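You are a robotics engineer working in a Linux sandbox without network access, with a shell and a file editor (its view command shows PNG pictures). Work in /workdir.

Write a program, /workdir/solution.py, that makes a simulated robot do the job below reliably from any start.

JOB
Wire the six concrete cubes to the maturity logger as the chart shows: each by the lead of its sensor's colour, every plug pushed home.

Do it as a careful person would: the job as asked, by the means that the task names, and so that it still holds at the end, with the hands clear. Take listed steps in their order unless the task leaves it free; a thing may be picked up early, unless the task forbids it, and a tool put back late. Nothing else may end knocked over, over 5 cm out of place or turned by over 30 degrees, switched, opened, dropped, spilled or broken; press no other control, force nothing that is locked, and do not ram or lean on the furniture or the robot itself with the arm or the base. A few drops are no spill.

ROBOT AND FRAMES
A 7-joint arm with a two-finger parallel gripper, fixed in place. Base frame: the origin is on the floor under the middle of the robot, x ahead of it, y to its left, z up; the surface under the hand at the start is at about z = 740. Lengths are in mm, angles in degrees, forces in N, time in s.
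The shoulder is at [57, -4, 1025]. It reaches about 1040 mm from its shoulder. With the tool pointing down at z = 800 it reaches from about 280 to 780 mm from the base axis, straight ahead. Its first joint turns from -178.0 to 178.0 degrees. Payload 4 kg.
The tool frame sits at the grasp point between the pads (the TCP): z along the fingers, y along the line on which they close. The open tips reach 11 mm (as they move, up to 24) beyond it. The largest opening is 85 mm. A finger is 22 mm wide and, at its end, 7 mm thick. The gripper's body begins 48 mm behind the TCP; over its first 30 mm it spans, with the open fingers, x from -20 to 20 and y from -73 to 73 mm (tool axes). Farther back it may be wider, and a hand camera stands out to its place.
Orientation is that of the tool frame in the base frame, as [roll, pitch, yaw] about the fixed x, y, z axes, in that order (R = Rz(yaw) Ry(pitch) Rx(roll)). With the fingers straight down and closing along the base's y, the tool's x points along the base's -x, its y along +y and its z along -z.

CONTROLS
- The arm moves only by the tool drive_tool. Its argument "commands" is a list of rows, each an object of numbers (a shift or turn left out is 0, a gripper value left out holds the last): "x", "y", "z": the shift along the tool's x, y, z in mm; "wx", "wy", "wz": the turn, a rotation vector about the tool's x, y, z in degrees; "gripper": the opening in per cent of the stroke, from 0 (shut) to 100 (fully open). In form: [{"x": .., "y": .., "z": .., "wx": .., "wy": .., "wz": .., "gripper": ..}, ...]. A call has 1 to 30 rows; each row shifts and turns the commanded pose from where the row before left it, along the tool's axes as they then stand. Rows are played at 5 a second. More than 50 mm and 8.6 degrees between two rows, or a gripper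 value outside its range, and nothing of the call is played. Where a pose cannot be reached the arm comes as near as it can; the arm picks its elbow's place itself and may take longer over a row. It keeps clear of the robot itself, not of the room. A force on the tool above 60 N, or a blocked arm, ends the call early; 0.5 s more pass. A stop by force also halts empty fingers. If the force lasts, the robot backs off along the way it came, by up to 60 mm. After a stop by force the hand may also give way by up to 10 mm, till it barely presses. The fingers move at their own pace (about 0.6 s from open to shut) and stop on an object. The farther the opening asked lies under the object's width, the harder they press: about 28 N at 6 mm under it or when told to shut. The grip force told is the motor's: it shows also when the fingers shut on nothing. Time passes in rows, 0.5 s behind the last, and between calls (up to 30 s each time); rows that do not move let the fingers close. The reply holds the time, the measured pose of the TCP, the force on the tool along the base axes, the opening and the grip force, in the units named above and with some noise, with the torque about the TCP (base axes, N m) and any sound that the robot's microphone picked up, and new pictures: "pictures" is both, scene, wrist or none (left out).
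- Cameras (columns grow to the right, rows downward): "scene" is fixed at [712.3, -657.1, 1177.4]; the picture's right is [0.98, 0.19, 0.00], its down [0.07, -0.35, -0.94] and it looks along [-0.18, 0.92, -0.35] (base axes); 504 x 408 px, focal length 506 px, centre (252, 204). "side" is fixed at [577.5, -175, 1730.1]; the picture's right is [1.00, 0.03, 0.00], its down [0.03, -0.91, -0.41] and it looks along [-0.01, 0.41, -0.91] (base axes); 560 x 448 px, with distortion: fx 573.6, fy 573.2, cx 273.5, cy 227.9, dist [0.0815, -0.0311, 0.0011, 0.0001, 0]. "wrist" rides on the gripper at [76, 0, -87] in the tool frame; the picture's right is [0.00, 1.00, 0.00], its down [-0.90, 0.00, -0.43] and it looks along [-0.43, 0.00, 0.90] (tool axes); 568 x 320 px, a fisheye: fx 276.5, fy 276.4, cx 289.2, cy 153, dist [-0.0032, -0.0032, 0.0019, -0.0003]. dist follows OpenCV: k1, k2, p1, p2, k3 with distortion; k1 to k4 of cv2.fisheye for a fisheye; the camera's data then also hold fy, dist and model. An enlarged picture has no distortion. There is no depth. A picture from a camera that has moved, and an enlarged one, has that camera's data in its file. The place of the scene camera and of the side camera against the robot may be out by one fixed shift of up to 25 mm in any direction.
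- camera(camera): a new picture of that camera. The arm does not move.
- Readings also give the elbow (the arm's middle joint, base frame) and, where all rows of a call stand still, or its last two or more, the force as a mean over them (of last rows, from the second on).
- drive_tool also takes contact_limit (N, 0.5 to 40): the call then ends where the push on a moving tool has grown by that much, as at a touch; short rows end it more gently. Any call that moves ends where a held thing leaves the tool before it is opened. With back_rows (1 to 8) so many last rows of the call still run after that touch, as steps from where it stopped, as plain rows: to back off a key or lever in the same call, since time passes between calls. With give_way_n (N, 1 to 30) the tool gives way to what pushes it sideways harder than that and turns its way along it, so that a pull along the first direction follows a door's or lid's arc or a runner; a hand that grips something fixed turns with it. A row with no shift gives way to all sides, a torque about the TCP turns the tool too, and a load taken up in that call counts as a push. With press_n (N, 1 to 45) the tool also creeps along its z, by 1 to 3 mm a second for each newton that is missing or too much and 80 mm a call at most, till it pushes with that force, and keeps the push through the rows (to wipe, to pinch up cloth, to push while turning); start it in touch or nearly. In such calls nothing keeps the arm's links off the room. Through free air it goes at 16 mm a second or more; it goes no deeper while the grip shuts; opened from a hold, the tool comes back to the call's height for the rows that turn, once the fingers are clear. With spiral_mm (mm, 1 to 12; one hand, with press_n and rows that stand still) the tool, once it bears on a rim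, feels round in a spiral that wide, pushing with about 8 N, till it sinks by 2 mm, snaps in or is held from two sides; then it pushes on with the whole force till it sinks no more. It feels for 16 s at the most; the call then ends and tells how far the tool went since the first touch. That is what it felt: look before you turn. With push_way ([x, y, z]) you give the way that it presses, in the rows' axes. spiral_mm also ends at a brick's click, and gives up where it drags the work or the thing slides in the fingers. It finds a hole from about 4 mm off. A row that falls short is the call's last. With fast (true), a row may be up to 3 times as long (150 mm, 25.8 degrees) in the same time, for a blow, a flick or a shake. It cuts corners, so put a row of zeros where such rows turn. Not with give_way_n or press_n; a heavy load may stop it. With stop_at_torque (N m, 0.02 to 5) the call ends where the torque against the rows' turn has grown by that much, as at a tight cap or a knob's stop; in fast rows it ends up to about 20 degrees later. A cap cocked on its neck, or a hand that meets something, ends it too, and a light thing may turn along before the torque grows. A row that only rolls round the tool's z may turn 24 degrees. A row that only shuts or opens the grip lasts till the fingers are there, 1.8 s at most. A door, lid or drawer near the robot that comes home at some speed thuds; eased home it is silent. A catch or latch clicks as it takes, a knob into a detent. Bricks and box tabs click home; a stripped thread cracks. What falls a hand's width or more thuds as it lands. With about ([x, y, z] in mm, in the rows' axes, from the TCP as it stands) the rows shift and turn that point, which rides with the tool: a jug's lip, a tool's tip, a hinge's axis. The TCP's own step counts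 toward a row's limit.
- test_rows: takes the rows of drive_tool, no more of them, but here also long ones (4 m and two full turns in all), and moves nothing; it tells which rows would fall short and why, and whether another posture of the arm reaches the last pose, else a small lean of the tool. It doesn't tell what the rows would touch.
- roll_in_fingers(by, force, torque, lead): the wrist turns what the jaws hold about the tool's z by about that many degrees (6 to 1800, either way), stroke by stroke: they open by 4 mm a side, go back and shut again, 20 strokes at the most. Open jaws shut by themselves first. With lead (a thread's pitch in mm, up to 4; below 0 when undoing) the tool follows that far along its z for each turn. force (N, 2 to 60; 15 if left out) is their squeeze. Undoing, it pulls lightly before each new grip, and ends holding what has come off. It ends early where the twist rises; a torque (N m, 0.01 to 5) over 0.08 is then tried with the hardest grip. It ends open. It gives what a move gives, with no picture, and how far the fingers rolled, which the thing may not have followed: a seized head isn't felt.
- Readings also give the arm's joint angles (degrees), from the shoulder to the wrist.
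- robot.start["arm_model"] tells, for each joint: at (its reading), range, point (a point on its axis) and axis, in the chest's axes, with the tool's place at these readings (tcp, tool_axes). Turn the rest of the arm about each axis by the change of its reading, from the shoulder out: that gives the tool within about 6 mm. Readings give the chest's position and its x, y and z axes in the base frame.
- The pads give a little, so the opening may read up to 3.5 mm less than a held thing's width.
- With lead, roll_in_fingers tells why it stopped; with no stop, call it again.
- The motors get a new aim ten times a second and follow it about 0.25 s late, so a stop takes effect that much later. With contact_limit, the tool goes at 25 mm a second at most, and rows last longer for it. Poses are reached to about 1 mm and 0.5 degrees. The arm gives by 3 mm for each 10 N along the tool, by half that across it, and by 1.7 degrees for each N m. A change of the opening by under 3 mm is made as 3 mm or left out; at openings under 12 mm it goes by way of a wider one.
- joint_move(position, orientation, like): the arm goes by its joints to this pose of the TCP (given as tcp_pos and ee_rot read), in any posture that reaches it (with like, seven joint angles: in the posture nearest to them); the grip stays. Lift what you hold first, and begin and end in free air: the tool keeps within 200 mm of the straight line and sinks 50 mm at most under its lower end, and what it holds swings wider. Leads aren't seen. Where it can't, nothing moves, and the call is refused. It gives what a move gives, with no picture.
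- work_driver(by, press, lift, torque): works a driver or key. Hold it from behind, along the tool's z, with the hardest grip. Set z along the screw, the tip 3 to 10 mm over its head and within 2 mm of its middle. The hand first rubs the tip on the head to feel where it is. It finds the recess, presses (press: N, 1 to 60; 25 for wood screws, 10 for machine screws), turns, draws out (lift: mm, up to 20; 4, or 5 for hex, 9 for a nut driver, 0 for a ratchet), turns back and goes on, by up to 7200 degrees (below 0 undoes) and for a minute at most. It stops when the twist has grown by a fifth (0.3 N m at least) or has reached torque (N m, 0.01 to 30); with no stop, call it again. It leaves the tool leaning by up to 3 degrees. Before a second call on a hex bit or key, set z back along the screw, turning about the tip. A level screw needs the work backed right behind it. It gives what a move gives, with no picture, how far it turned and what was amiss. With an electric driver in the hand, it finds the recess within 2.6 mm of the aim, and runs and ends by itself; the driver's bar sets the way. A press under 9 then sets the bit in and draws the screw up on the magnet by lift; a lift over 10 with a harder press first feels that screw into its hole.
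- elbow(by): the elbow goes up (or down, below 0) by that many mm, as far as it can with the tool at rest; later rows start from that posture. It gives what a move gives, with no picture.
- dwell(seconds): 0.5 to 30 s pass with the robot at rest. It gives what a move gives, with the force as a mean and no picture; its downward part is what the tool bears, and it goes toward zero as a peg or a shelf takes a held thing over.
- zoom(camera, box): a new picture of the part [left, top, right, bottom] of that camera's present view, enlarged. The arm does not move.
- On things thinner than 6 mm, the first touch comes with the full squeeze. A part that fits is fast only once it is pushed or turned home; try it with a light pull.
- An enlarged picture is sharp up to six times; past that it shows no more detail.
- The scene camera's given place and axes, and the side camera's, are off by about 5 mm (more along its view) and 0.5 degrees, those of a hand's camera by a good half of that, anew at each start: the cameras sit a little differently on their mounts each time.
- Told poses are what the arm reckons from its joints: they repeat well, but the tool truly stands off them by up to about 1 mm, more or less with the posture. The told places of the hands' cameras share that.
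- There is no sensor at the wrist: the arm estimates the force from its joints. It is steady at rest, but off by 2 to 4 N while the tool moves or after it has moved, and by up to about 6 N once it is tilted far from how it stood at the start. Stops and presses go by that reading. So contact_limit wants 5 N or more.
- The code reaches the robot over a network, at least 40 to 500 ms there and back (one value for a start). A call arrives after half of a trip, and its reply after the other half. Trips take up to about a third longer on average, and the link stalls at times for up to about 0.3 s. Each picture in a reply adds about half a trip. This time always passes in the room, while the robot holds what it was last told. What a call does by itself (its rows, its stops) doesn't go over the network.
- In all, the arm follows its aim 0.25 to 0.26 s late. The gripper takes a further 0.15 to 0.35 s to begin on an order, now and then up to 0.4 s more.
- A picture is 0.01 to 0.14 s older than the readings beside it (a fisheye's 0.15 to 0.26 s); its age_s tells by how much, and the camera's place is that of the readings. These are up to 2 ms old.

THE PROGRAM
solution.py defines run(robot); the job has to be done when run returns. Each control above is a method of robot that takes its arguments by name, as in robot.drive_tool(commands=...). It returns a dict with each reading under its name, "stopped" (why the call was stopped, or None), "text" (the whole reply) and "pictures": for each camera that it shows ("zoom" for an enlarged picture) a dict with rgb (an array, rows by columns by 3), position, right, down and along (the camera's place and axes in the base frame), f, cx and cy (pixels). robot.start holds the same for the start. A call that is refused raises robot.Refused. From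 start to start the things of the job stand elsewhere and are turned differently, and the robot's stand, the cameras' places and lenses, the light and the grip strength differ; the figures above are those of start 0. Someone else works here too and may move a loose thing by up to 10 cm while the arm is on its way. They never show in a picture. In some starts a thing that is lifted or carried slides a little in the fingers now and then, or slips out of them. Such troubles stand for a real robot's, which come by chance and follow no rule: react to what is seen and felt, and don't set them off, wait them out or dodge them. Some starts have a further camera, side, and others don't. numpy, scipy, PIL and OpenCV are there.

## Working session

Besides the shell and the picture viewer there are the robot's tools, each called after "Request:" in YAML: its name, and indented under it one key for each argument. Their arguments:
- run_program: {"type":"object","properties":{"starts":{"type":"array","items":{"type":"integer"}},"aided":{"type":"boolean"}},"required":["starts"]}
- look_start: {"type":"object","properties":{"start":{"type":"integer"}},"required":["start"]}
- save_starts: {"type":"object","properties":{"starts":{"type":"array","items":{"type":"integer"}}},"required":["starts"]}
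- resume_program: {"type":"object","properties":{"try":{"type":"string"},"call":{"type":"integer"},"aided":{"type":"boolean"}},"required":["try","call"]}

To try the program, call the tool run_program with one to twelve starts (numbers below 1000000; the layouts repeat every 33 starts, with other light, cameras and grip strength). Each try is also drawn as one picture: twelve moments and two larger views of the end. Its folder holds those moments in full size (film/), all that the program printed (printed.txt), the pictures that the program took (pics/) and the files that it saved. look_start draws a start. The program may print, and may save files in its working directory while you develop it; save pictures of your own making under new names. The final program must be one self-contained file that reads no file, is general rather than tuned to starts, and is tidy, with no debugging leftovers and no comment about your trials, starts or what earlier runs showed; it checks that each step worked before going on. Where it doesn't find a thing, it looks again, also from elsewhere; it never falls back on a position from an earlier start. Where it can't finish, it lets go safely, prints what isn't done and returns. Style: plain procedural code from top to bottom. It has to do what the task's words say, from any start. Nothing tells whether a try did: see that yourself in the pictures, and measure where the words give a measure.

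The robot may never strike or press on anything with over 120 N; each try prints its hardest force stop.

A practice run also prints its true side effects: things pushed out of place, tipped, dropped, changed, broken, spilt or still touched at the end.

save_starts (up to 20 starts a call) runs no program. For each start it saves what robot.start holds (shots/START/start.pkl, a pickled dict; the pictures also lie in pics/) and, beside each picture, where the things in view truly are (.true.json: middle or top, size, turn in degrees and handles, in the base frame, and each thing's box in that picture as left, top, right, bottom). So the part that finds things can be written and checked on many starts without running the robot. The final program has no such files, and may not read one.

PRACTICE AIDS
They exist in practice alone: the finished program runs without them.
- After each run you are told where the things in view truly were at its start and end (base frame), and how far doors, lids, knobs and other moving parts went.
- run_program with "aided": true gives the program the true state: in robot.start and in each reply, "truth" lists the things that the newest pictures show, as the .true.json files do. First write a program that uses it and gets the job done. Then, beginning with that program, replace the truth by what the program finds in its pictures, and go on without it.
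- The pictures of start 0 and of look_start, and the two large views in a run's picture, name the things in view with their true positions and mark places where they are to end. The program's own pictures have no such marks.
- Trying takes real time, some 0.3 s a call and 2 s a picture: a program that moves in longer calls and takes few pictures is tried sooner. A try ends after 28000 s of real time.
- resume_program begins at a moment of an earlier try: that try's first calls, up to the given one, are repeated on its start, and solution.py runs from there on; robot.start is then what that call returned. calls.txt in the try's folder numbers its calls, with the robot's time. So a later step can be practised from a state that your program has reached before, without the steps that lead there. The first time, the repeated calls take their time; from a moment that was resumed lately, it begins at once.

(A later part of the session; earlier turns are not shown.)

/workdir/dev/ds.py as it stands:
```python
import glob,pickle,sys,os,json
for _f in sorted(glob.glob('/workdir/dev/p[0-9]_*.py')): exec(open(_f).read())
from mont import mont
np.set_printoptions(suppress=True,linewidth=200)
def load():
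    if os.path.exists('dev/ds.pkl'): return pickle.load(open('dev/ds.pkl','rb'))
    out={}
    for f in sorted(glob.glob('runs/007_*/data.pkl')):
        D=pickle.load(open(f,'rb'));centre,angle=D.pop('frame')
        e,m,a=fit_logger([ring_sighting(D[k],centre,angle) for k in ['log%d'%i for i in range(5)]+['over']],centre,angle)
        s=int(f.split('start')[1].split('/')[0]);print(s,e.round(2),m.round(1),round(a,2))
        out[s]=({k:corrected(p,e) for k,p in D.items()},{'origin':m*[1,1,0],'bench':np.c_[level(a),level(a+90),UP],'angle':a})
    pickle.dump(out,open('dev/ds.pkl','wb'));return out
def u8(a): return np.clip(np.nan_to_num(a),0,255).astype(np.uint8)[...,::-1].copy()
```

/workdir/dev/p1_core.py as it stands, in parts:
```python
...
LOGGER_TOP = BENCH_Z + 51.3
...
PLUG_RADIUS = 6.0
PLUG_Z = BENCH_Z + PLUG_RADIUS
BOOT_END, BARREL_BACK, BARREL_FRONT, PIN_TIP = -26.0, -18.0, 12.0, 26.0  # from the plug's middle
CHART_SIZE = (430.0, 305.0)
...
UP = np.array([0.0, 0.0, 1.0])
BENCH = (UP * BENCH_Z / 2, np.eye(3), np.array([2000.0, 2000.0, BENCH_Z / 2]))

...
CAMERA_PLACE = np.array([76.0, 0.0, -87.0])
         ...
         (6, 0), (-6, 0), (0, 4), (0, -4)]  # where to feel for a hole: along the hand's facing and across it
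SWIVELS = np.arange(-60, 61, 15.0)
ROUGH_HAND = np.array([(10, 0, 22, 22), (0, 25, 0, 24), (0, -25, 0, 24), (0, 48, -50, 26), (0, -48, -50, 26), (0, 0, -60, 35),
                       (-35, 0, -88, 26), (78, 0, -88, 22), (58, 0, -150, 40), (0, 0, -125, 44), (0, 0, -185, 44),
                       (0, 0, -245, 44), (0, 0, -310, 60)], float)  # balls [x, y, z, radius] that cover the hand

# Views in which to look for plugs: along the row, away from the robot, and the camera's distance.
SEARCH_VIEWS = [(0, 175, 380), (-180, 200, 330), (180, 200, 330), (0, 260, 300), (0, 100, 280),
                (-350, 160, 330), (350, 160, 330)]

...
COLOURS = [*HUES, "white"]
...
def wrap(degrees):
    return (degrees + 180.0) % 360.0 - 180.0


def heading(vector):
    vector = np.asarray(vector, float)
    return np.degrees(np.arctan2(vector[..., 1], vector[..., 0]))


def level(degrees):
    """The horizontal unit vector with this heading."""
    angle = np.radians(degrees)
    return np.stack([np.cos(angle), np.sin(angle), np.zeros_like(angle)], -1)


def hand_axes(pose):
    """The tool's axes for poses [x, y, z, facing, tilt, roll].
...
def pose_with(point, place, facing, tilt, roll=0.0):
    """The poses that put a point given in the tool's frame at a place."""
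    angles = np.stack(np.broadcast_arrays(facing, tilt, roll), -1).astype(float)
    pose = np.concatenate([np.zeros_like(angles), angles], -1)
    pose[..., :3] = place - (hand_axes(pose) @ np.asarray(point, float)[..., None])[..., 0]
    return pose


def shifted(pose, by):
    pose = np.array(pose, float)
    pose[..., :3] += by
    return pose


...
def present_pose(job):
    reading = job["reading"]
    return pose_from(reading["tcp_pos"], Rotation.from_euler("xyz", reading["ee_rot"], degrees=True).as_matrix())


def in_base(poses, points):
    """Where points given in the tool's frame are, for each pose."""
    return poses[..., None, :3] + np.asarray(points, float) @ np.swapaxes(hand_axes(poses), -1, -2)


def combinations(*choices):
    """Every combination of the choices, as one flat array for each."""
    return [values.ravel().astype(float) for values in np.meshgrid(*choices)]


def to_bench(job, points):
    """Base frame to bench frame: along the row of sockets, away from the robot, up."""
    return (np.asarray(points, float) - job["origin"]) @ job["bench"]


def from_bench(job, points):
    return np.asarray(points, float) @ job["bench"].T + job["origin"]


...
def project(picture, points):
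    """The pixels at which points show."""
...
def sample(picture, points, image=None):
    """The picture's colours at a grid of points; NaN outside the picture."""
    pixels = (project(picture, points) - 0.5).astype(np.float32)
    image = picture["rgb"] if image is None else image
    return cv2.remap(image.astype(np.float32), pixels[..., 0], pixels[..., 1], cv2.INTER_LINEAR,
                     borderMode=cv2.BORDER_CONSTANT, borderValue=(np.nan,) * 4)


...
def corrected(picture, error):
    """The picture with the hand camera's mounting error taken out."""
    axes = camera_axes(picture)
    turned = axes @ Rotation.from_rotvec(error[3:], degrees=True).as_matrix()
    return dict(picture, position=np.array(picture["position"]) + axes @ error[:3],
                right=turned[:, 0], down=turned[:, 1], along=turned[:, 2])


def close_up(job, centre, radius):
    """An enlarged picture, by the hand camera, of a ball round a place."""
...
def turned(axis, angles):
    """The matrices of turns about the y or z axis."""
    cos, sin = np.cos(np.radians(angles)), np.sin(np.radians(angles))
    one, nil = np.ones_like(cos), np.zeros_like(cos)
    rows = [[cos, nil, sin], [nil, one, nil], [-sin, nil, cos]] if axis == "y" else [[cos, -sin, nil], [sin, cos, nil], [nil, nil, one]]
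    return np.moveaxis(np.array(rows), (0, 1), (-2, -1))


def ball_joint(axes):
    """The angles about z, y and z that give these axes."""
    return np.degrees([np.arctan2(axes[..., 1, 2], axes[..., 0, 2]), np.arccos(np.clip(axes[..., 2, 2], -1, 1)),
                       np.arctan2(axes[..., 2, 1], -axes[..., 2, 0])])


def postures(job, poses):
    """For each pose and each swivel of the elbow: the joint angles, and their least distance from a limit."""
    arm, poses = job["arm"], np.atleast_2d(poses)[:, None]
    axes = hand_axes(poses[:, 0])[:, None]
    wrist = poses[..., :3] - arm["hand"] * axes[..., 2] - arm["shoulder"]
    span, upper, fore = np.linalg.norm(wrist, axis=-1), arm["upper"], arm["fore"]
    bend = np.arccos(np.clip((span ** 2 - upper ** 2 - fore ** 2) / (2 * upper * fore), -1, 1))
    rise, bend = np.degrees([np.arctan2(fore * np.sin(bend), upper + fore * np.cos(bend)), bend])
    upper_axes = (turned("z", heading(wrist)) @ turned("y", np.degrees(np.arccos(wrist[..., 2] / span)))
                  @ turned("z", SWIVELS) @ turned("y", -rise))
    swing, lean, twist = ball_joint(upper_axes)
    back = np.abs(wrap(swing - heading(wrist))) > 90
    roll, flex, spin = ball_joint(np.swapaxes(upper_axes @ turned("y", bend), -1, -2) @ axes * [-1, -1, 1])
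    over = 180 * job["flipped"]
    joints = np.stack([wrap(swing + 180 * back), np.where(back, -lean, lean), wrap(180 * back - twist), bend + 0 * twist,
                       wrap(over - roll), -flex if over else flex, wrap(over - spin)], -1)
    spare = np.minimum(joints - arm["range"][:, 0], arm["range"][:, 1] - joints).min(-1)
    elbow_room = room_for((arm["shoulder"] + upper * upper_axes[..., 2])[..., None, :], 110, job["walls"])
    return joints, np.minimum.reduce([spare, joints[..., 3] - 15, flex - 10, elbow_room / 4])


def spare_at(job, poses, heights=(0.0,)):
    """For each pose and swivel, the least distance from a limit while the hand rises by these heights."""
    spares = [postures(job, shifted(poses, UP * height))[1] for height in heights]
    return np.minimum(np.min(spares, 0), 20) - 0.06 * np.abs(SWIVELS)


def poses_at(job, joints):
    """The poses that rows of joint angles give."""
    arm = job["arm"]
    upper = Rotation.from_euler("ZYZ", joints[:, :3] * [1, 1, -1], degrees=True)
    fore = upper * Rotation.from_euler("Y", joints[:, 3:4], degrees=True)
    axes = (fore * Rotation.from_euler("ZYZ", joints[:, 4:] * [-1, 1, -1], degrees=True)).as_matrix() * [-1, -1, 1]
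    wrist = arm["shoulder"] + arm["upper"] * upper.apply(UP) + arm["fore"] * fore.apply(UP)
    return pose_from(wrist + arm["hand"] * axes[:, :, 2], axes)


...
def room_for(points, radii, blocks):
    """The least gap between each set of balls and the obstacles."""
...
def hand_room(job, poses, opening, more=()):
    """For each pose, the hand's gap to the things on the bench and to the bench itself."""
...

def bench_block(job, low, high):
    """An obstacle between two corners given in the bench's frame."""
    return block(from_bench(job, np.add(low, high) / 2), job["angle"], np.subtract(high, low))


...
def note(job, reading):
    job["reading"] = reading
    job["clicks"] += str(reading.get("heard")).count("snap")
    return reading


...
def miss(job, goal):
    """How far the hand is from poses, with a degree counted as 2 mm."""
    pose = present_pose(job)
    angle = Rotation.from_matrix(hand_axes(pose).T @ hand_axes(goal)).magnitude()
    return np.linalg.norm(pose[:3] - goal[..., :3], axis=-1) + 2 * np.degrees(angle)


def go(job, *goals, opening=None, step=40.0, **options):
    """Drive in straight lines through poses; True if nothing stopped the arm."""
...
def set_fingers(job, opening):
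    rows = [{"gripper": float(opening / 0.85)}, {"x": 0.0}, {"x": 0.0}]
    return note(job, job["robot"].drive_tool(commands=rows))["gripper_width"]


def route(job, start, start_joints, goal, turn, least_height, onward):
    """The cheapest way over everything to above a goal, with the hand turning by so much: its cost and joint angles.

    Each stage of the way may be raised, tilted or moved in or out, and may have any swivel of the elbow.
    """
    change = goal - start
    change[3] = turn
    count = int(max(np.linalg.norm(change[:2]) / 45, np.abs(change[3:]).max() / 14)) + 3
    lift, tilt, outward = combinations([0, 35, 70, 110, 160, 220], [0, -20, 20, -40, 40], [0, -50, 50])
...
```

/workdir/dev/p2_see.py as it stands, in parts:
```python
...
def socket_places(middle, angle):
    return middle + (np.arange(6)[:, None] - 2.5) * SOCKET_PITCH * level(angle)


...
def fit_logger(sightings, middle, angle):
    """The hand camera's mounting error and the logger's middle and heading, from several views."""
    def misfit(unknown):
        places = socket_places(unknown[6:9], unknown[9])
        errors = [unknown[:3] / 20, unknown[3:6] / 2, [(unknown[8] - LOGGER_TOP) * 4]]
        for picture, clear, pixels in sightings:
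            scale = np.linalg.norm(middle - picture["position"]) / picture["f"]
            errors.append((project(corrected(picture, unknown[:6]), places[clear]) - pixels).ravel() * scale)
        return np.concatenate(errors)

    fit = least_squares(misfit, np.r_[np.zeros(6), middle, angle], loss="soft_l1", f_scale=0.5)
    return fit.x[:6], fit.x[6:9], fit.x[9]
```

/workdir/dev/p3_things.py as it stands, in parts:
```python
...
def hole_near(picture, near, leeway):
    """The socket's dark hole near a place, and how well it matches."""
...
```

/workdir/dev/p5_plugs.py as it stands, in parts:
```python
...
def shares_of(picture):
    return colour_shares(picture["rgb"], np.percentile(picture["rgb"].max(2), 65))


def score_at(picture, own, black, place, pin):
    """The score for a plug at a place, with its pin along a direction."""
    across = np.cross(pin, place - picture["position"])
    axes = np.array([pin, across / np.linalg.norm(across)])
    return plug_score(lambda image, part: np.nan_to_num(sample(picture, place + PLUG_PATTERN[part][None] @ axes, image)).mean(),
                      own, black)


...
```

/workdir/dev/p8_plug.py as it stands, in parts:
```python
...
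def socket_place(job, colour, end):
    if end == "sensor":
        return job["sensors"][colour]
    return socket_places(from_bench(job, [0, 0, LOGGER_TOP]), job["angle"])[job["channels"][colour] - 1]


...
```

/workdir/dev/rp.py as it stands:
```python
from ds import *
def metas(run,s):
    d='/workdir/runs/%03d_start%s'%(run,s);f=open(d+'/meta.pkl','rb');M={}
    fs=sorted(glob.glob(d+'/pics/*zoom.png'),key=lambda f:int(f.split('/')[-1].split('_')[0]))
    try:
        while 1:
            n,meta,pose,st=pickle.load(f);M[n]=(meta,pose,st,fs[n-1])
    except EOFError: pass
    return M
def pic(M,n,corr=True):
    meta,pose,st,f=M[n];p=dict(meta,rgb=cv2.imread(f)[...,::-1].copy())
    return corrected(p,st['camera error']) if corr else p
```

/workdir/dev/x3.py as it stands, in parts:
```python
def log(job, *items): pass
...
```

View /workdir/dev/a.png

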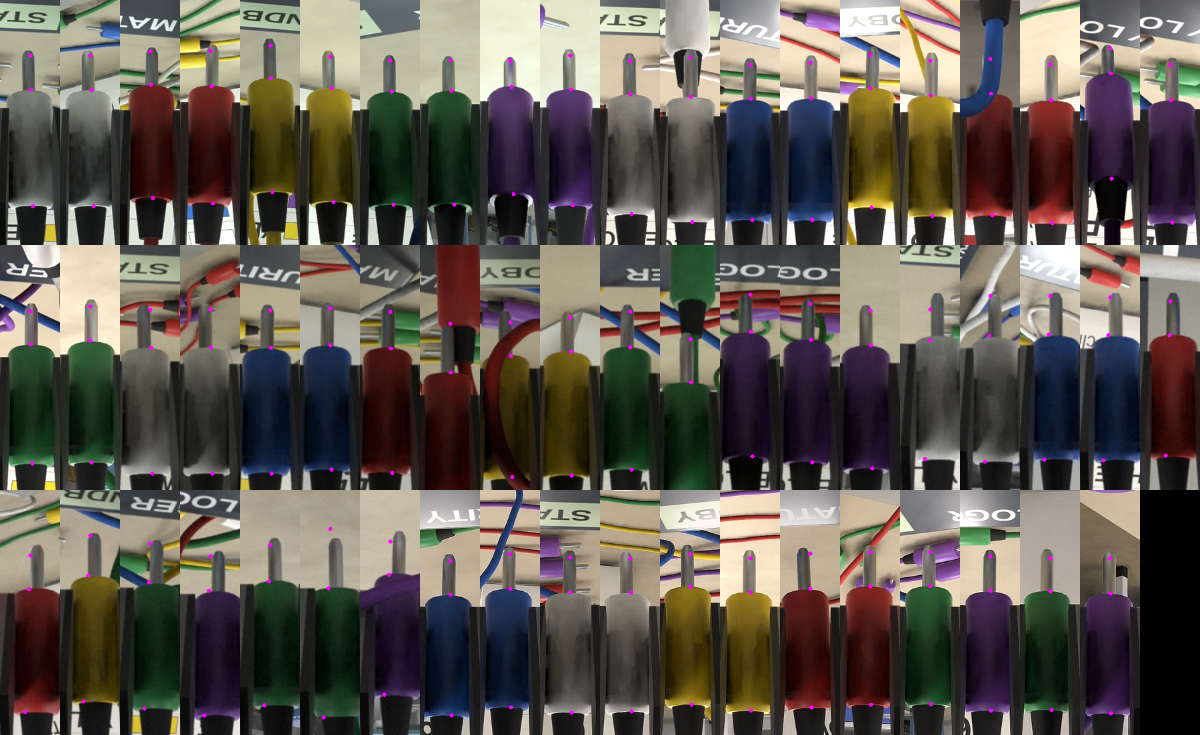

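```bash
cd /workdir; mkdir -p old/v11; cp dev/p[0-9]_*.py old/v11/; python3 - <<'E'
import re
p='dev/p1_core.py';s=open(p).read()
s=s.replace('''SWIVELS = np.arange(-60, 61, 15.0)
''','''PUSHES = [(18, 0, 0), (30, 0, 0), (36, 0, 0), (38, -3, 0), (40, 3, 0), (42, 0, -3), (44, 0, 3), (46, -5, 0), (48, 5, 0),
          (50, 0, -5), (50, 0, 5), (52, 0, 0)]  # forces in N on a plug: down, along the hand's facing and across it
GIVE = 0.45  # mm that the arm gives for each N
SWIVELS, FLIPS = np.tile(np.arange(-60, 61, 15.0), 2), np.repeat([0, 180], 9)  # the arm's postures for one pose
''')
s=s.replace('''BENCH = (UP''','''POST = (np.array([-90.0, 200.0, 1000.0]), np.eye(3), np.array([50.0, 50.0, 1000.0]))  # on the robot's stand
BENCH = (UP''')
a=s.index('def postures(');b=s.index('def poses_at(')
s=s[:a]+'''def postures(job, poses):
    """For each pose and each posture of elbow and wrist: the joint angles, and their least distance from a limit."""
    arm, poses = job["arm"], np.atleast_2d(poses)[:, None]
    axes = hand_axes(poses[:, 0])[:, None]
    wrist = poses[..., :3] - arm["hand"] * axes[..., 2] - arm["shoulder"]
    span, upper, fore = np.linalg.norm(wrist, axis=-1), arm["upper"], arm["fore"]
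    bend = np.arccos(np.clip((span ** 2 - upper ** 2 - fore ** 2) / (2 * upper * fore), -1, 1))
    rise, bend = np.degrees([np.arctan2(fore * np.sin(bend), upper + fore * np.cos(bend)), bend])
    upper_axes = (turned("z", heading(wrist)) @ turned("y", np.degrees(np.arccos(wrist[..., 2] / span)))
                  @ turned("z", SWIVELS) @ turned("y", -rise))
    swing, lean, twist = ball_joint(upper_axes)
    back = np.abs(wrap(swing - heading(wrist))) > 90
    roll, flex, spin = ball_joint(np.swapaxes(upper_axes @ turned("y", bend), -1, -2) @ axes * [-1, -1, 1])
    joints = np.stack([wrap(swing + 180 * back), np.where(back, -lean, lean), wrap(180 * back - twist), bend + 0 * twist,
                       wrap(FLIPS - roll), np.where(FLIPS, -flex, flex), wrap(FLIPS - spin)], -1)
    spare = np.minimum(joints - arm["range"][:, 0], arm["range"][:, 1] - joints).min(-1)
    elbow_room = room_for((arm["shoulder"] + upper * upper_axes[..., 2])[..., None, :], 110, job["walls"])
    return joints, np.minimum.reduce([spare, joints[..., 3] - 15, flex - 10, elbow_room / 4 + 2])


def spare_at(job, poses, heights=(0.0,)):
    """For each pose and posture, the least distance from a limit while the hand rises by these heights."""
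    joints, spares = zip(*[postures(job, shifted(poses, UP * height)) for height in heights])
    jumps = np.ptp(joints, axis=0).max(-1) > 90
    return np.minimum(np.min(spares, 0), 20) - 0.06 * np.abs(SWIVELS) - 20 * jumps


'''+s[b:]
s=s.replace('''def bench_block(''','''def rough_room(job, poses):
    """For each pose, roughly the hand's gap to the bench, the things on it and the leads that stand up from them."""
    return room_for(in_base(poses, ROUGH_HAND[:, :3]), ROUGH_HAND[:, 3], [*job["obstacles"].values(), *job["cables"], BENCH])


def room_between(job, ones, others, count):
    """The hand's least gap while the joints move evenly from each of some postures to each of the others."""
    return rough_room(job, poses_at(job, np.linspace(ones, others, count).reshape(-1, 7))).reshape(count, -1).min(0)


def bench_block(''')
a=s.index('def route(')
s=s[:a]+'''def stages_between(job, start, goal, turn, with_lead):
    """Poses on the way to a goal. With a lead in tow the way to and from the sockets is from behind them."""
    ends = to_bench(job, [start[:3], goal[:3]])
    behind = [[end[0], 130, end[2]] for end in ends if with_lead and end[1] < 100 and np.ptp(ends[:, :2], axis=0).max() > 30]
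    corners = from_bench(job, [ends[0], *behind, ends[1]])
    run = np.r_[0, np.cumsum(np.linalg.norm(np.diff(corners[:, :2], axis=0), axis=1))]
    change = goal - start
    change[3] = turn
    parts = np.linspace(0, 1, int(max(run[-1] / 45, np.abs(change[3:]).max() / 14)) + 3)
    stages = start + parts[:, None] * change
    stages[:, :2] = np.transpose([np.interp(parts * run[-1], run, values) for values in corners[:, :2].T])
    return stages


def route(job, starts, start_costs, stages, least_height, onward):
    """The cheapest ways from some postures through stages to above the last one: for each posture there, its cost and way.

    Each stage may be raised, tilted or moved in or out, and the wrist may flip at it where the hand has room to swing.
    """
    lift, tilt, outward = combinations([0, 35, 70, 110, 160, 220], [0, -20, 20, -40, 40], [0, -50, 50])
    aside = 0.04 * np.abs(tilt) + 0.03 * np.abs(outward)
    twin = np.roll(np.arange(len(lift) * len(FLIPS)).reshape(len(lift), -1), len(FLIPS) // 2, 1).ravel()
    ways, totals = np.array(starts, float)[:, None], np.array(start_costs, float)
    for number, stage in enumerate(stages):
        poses = shifted(np.tile(stage, (len(lift), 1)), outward[:, None] * level(heading(stage[:3] - job["arm"]["shoulder"])))
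        poses[:, 2], poses[:, 4] = np.maximum(stage[2], least_height + lift), stage[4] + tilt
        joints, spare = postures(job, poses)
        room = rough_room(job, poses)
        costs = np.maximum(25 - room, 0) + 3 * np.maximum(8 - room, 0) + 0.015 * lift + aside * (30 if number == 0 else 1)
        costs = costs[:, None] + 0.01 * np.abs(SWIVELS)
        if number == len(stages) - 1:
            spare = np.minimum(spare, spare_at(job, stage, [0, -onward]))
            jumps = np.abs(joints - postures(job, stage)[0]).max(-1) > 90
            costs += np.maximum(14 - spare, 0) + 5000 * (jumps | (aside[:, None] > 0))
        costs, joints = (costs + np.maximum(7 - spare, 0) + 200 * np.maximum(2 - spare, 0)).ravel(), joints.reshape(-1, 7)

        alive = totals < totals.min() + 200
        sums = totals[alive, None] + cdist(ways[alive, -1], joints, "sqeuclidean") / 400
        ways, totals = np.concatenate([ways[alive][sums.argmin(0)], joints[:, None]], 1), sums.min(0) + costs
        spin = np.abs((joints - joints[twin]) @ [0, 0, 0, 0, 1, 0, 1])
        by_flip = totals[twin] + costs + 25 + joints[:, 5] ** 2 / 40 + spin / 3
        flips = np.nonzero((by_flip < np.minimum(totals, totals.min() + 200)))[0]
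        if len(flips):
            flips = flips[room_between(job, joints[twin[flips]], joints[flips], 7) > 25]
        ways[flips], totals[flips] = ways[twin[flips]], by_flip[flips]
        ways = np.concatenate([ways, joints[:, None]], 1)
    best = totals.reshape(len(lift), -1).argmin(0) * len(FLIPS) + np.arange(len(FLIPS))
    return totals[best], ways[best]


def corners_of(job, way):
    """As few of a way's postures as keep the hand near it, and as clear, when the joints move evenly between them."""
    way = np.vstack([np.linspace(one, other, int(np.abs(other - one).max() / 40) + 2)[:-1]
                     for one, other in zip(way, way[1:]) if np.any(one != other)] + [way[-1:]])
    poses, first, corners = poses_at(job, way), 0, []
    room = np.minimum(rough_room(job, poses), 30)
    while first < len(way) - 1:
        for last in range(len(way) - 1, first, -1):
            passed = poses_at(job, np.linspace(way[first], way[last], 30))
            gaps = cdist(passed[:, :3], np.vstack(np.linspace(poses[first:last, :3], poses[first + 1:last + 1, :3], 6)))
            if max(gaps.min(0).max(), gaps.min(1).max()) < 25 and np.abs(way[last] - way[first]).max() < 130:
                if np.all(rough_room(job, passed) > room[first + gaps.argmin(1) % (last - first)] - 12):
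                    break
        corners.append(way[last])
        first = last
    return corners


def travel(job, goal, least_height=830.0, onward=0.0, later_costs=0.0):
    """Go up, over and down to a pose from which the hand is to go so far on down; True if it got there."""
    start, best = present_pose(job), (np.inf, None)
    turn = wrap(goal[3] - start[3])
    for turn, toll in ((turn, 0), (turn - np.copysign(360, turn), 100 if holding(job) else 10)):
        if best[0] > toll + 40:
            stages = stages_between(job, start, goal, turn, holding(job))
            costs, ways = route(job, [job["reading"]["joint angles"]], [toll], stages, least_height, onward)
            costs += later_costs
            best = min(best, (costs.min(), ways[costs.argmin()]), key=lambda choice: choice[0])
    corners = corners_of(job, best[1])
    log(job, "  way", best[0], "n", len(corners), "turn", wrap(np.diff(poses_at(job, best[1])[:, 3])).sum(), "flips", int((np.abs(np.diff(best[1][:, 4])) > 170).sum()), "top", poses_at(job, best[1])[:, 2].max(), "q", best[1][-1].round())  # DEV
    for joints in corners:
        pose = poses_at(job, joints[None])[0]
        angles = Rotation.from_matrix(hand_axes(pose)).as_euler("xyz", degrees=True)
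        try:
            reading = note(job, job["robot"].joint_move(position=pose[:3].tolist(), orientation=angles.tolist(), like=joints.tolist()))
        except job["robot"].Refused:
            log(job, "  REFUSED", pose, joints, np.round(job["reading"]["joint angles"]))  # DEV
            continue
        if np.abs(reading["joint angles"] - joints).max() > 25: log(job, "  OFF", np.round(reading["joint angles"]), joints.round())  # DEV
        if reading["stopped"]:
            log(job, "  STOPPED", reading["stopped"], pose)  # DEV
            return False
    if np.linalg.norm(present_pose(job)[:2] - goal[:2]) > 40:
        return False
    if miss(job, goal) > 2 and not go(job, goal): log(job, "  DOWN", job["reading"]["stopped"])  # DEV
    if miss(job, goal) > 2 and not go(job, goal):  # FINAL
        return False  # FINAL
    if miss(job, goal) > 5: log(job, "  MISS", present_pose(job) - goal, job["reading"]["wrist_force"])  # DEV
    return miss(job, goal) < 10


def holding(job):
    return 8 < job["reading"]["gripper_width"] and job["reading"]["gripper_force"] > 5


def look_at(job, target, distance, radius, slope=0.0, facing=None):
    """A picture of a place from about this distance and slope off the vertical."""
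    facing = heading(target - job["arm"]["shoulder"]) if facing is None else facing
    turn, lean, farther = combinations(np.arange(-90, 91, 15), np.arange(-30, 46, 5), [0, 40, 80, 140])
    aim = CAMERA_PLACE + (distance + farther)[:, None] * [-np.sin(np.radians(18)), 0, np.cos(np.radians(18))]
    poses = pose_with(aim, target, facing + turn, slope + lean + 18)
    cost = np.abs(lean) + 0.1 * np.abs(turn) + 0.15 * farther + 20 * np.maximum(6 - spare_at(job, poses).max(1), 0)
    cost += 5 * np.maximum(30 - hand_room(job, poses, 85, job["cables"]), 0)
    if miss(job, poses[cost.argmin()]) > 5:
        travel(job, poses[cost.argmin()])
    if job["reading"]["gripper_width"] < 80:
        set_fingers(job, 85)
    return close_up(job, target, radius)
'''
s=s.replace('''    if miss(job, goal) > 2 and not go(job, goal): log(job, "  DOWN", job["reading"]["stopped"])  # DEV
    if miss(job, goal) > 2 and not go(job, goal):  # FINAL
        return False  # FINAL
''','''    if miss(job, goal) > 2 and not go(job, goal):
        log(job, "  DOWN", job["reading"]["stopped"])  # DEV
        return False
''')
open(p,'w').write(s)

p='dev/p2_see.py';s=open(p).read()
a=s.index('    def misfit(unknown):');b=s.index('    return fit.x[:6]')
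s=s[:a]+'''    def misfit(unknown):
        places = socket_places(unknown[6:9], unknown[9])
        errors = [unknown[:3] / [3, 3, 5], unknown[3:6] / 0.25, [(unknown[8] - LOGGER_TOP) / 0.1]]
        for picture, clear, pixels in sightings:
            if clear:
                scale = np.linalg.norm(middle - picture["position"]) / picture["f"]
                off = (project(corrected(picture, unknown[:6]), places[clear]) - pixels) * scale
                errors += [off.mean(0) / 0.6, 2 * np.arcsinh((off - off.mean(0)).ravel() / 0.3)]
        return np.concatenate(errors)

    fit = least_squares(misfit, np.r_[np.zeros(6), middle, angle])
'''+s[b:]
open(p,'w').write(s)
E
grep -n "gripper_force" runs/011_start2/calls.txt | head -2; sed -n 1,3p runs/013_start2/calls.txt; grep -n "flipped" dev/p*.py
```

```text
1 6.9 s joint_move
2 8.0 s dwell
3 8.0 s zoom
dev/p7_pick.py:56:    return spare_at(dict(job, flipped=False), poses, [0, HOVER]).max(1) > spare
dev/p7_pick.py:140:        flip_wrist(job, grasp["plugging"] and better_flipped(job, held_as(plug, grasp["pose"]), hole))
dev/p8_plug.py:25:def better_flipped(job, held, hole):
dev/p8_plug.py:26:    """Whether the wrist has to be flipped for the hand to turn the short way from a grasp to a hole."""
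dev/p8_plug.py:28:    for flipped in (False, True):
dev/p8_plug.py:29:        trial = dict(job, flipped=flipped)
dev/p8_plug.py:34:                     + 200 * max(2 - spare.max(), 0) + 40 * (flipped != job["flipped"]))
dev/p8_plug.py:145:           "flipped": False, "clicks": 0, "obstacles": {}, "walls": [], "cables": [], "stems": [], "sensors": {}, "plugged": set()}
```

```bash
cd /workdir; python3 - <<'E'
p='dev/p1_core.py';s=open(p).read()
s=s.replace('''BOOT_END, BARREL_BACK''','''BOOT_RADIUS = 3.8
BOOT_END, BARREL_BACK''')
s=s.replace('''# Views in which to look for plugs: along the row, away from the robot, and the camera's distance.
SEARCH_VIEWS = [(0, 175, 380), (-180, 200, 330), (180, 200, 330), (0, 260, 300), (0, 100, 280),
                (-350, 160, 330), (350, 160, 330)]''','''# Views in which to look for plugs: along the row, away from the robot, the camera's distance and the least score.
SEARCH_VIEWS = [(0, 175, 380, 0.5), (-180, 200, 330, 0.5), (180, 200, 330, 0.5), (0, 220, 300, 0.33), (0, 100, 280, 0.33),
                (-260, 160, 330, 0.33), (260, 160, 330, 0.33), (-420, 160, 330, 0.4), (420, 160, 330, 0.4)]''')
s=s.replace('*job["cables"], BENCH','*job["cables"].values(), BENCH').replace('85, job["cables"])','85, job["cables"].values())')
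open(p,'w').write(s)

p='dev/p5_plugs.py';s=open(p).read()
s+='''

def grip_seen(picture, pose, held):
    """How a plug sits in the fingers now, by its barrel's two rims: it may have slid along or swung between the pads."""
    slide, swing = combinations(np.arange(-12, 12.1, 0.2), np.arange(-24, 24.1))
    pins = Rotation.from_euler("y", swing[:, None], degrees=True).apply(held["pin"])
    middles = held["middle"] - 9 * held["pin"] + (9 + slide[:, None]) * pins
    colours = cv2.GaussianBlur(np.log(picture["rgb"] + np.float32(20)), (0, 0), 1.2)
    edges = np.sqrt(np.linalg.norm(np.gradient(colours, axis=0), axis=2))
    around = np.radians(np.arange(-50, 51, 10))[:, None]
    arcs = np.sin(around) * [0, 1, 0] + np.cos(around) * np.cross([0, 1, 0], pins)[:, None]

    def edge_at(along, radius):
        rims = (middles + along * pins)[:, None] + radius * arcs
        return np.nan_to_num(sample(picture, rims @ hand_axes(pose).T + pose[:3], edges)).mean(1)

    score = (edge_at(BARREL_FRONT - 0.3, PLUG_RADIUS) - edge_at(BARREL_FRONT - 2.5, PLUG_RADIUS) / 2
             + edge_at(BARREL_BACK + 0.9, BOOT_RADIUS) - edge_at(BARREL_BACK + 4, PLUG_RADIUS) / 2)
    best = np.argmax(score - 0.004 * np.abs(slide) - 0.004 * np.abs(swing))
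    held["fit"] = (round(slide[best], 1), round(swing[best]), round(score[best], 2))  # DEV
    if abs(swing[best]) < 4:
        return dict(held, middle=held["middle"] + slide[best] * held["pin"])
    return dict(held, middle=middles[best], pin=pins[best])


def stands_in(picture, colour, hole):
    """The best score for an upright plug of a colour in a socket."""
    shares = shares_of(picture)
    offsets = np.transpose(combinations([-2, 0, 2], [-2, 0, 2], BARREL_FRONT + np.array([1, 4, 7])))
    return max(score_at(picture, shares[colour], shares["black"], hole + offset, -UP) for offset in offsets)
'''
open(p,'w').write(s)
E
cat > dev/t14.py <<'E'
from rp import *
for s in (0,2,6,13,15):
    M=metas(11,s);L=open('runs/011_start%d/log.txt'%s).read().split('\n');out='';fin=''
    for i,l in enumerate(L):
        w=l.split()
        if len(w)>2 and w[2]=='hole' and s!=13:
            n=int(w[1][1:]);held=M[n+1][2]['held'];last=None
            for m in L[i+1:]:
                if m.split()[2]!='poke':break
                last=m.split()
            h=grip_seen(pic(M,n),M[n][1],held);out+=' %s%d:%.1f/%d/%.1f'%(held['colour'][0],n,*held['fit'])
            if float(last[6])>5.5:
                k=int(last[1][1:])+1;grip_seen(pic(M,k),M[k][1],h);out+='>%.1f/%d/%.1f'%h['fit']
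    print(s,out)
    N=max(M);job=M[N][2]
    for c in COLOURS:
        for e in ('logger','sensor'):
            hole=socket_place(job,c,e);n=N-1 if e=='logger' else N-2 if to_bench(job,hole)[0]<0 else N
            p=pic(M,n);fin+=' %s%s%s %.2f/%.2f'%(c[0],e[0],'+' if (c,e) in job['plugged'] else '-',stands_in(p,c,hole),hole_near(p,hole,4)[1])
    print('   ',fin)
E
python3 dev/t14.py
```

```text
0  w34:1.2/1/1.1>0.6/6/0.9 w39:0.4/3/1.0>0.2/1/0.9 r45:3.8/0/1.0>-0.4/0/0.7 r49:1.6/3/1.0>-0.0/1/1.0 y54:3.8/1/1.2>-0.0/-1/1.2 y60:1.6/-3/1.1>0.2/-1/1.2 g69:0.8/-2/1.1>0.2/-1/1.0 g91:0.6/-5/0.9>-0.0/0/1.0 p99:2.2/-12/0.9>-0.0/1/1.0 p105:1.4/1/1.0>-0.2/4/1.0
     rl+ 0.63/0.64 rs+ 0.03/0.41 yl+ 0.37/0.02 ys+ 0.04/0.34 gl- 0.58/0.33 gs+ 0.18/0.49 bl- 0.00/0.88 bs- 0.00/0.98 pl- 0.00/0.88 ps- 0.52/0.57 wl+ 0.31/-0.02 ws+ 0.01/0.68
2  w13:0.2/0/1.0>-0.4/2/0.9 w22:-0.2/12/1.0>-9.6/-10/0.8 b45:-0.0/0/1.0>-0.0/1/1.1 b51:-0.4/1/1.1>-0.0/1/1.1 y73:1.6/-1/1.1>-0.2/1/1.2 y84:0.8/2/1.1>-0.2/1/1.2 r89:-0.4/1/0.8>8.6/-2/0.5 r94:-0.4/4/1.1>-0.0/1/1.1 p101:10.0/-11/0.7 p104:-0.6/2/1.1>-0.2/3/1.1 g112:0.6/-2/1.2>-0.4/1/1.0 g124:0.2/-1/1.2>-0.0/1/1.1
     rl+ 0.34/0.63 rs+ 0.00/0.42 yl+ 0.46/-0.09 ys+ 0.07/0.35 gl+ 0.53/0.36 gs+ 0.17/0.46 bl+ 0.64/0.64 bs- 0.00/0.67 pl+ 0.63/0.60 ps- 0.06/0.96 wl- 0.46/0.12 ws- 0.02/0.98
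6  w13:-0.2/3/0.8>-0.2/7/0.7 w18:-0.2/3/0.8>-0.4/4/0.8 b24:0.8/7/0.9>-0.2/-3/0.9 b30:1.0/0/0.9>0.2/0/0.7 r44:1.0/2/0.9>-0.0/2/0.9 r51:2.6/-10/0.5>5.2/16/0.5 y63:-1.0/-2/0.6>0.4/-2/0.5 y77:-0.2/-1/0.9>-0.2/-2/0.9 g96:1.2/1/0.9>-0.2/3/0.9 g103:11.6/0/0.4>12.0/2/0.5 p111:4.6/4/0.8 p114:2.6/3/0.8>-0.0/5/0.6 p126:0.8/0/0.8>-0.0/-1/0.8
     rl+ 0.56/0.59 rs- 0.01/0.97 yl- 0.28/-0.05 ys- 0.06/0.49 gl+ 0.34/0.33 gs- 0.10/0.94 bl+ 0.65/0.67 bs- 0.03/0.66 pl+ 0.58/0.65 ps+ 0.42/0.41 wl+ 0.46/0.02 ws+ 0.01/0.48
13 
     rl+ 0.35/0.57 rs+ 0.00/0.32 yl+ 0.37/0.01 ys- 0.14/0.98 gl+ 0.35/0.22 gs- 0.10/0.44 bl+ 0.30/0.54 bs+ 0.02/0.70 pl+ 0.62/0.52 ps+ 0.39/0.47 wl+ 0.43/-0.01 ws- -0.03/0.55
15  b14:-0.8/0/1.0>-0.0/-1/1.1 b20:1.2/0/0.9>-0.0/0/0.8 w25:0.2/1/1.0>-0.0/3/0.9 w31:-0.2/0/1.0>-0.0/1/1.0 y36:1.0/-1/1.1>-0.2/0/1.2 y52:0.2/0/1.1>-0.0/1/1.1 r67:1.8/0/1.0>-0.2/1/1.2 r73:0.8/0/0.9>0.2/1/1.0 g85:1.2/0/1.0>0.2/7/0.8 p90:0.6/1/1.0>-0.2/0/1.0 g95:0.2/-1/0.9>-0.2/0/0.8 p102:-0.4/1/0.9>-0.0/1/1.0
     rl+ 0.53/0.55 rs+ 0.07/0.42 yl- 0.44/-0.07 ys- 0.07/0.42 gl+ 0.48/0.25 gs+ 0.00/0.00 bl+ 0.67/0.58 bs+ -0.03/0.66 pl+ 0.55/0.58 ps+ 0.39/0.48 wl+ 0.35/-0.12 ws+ 0.05/0.39
```

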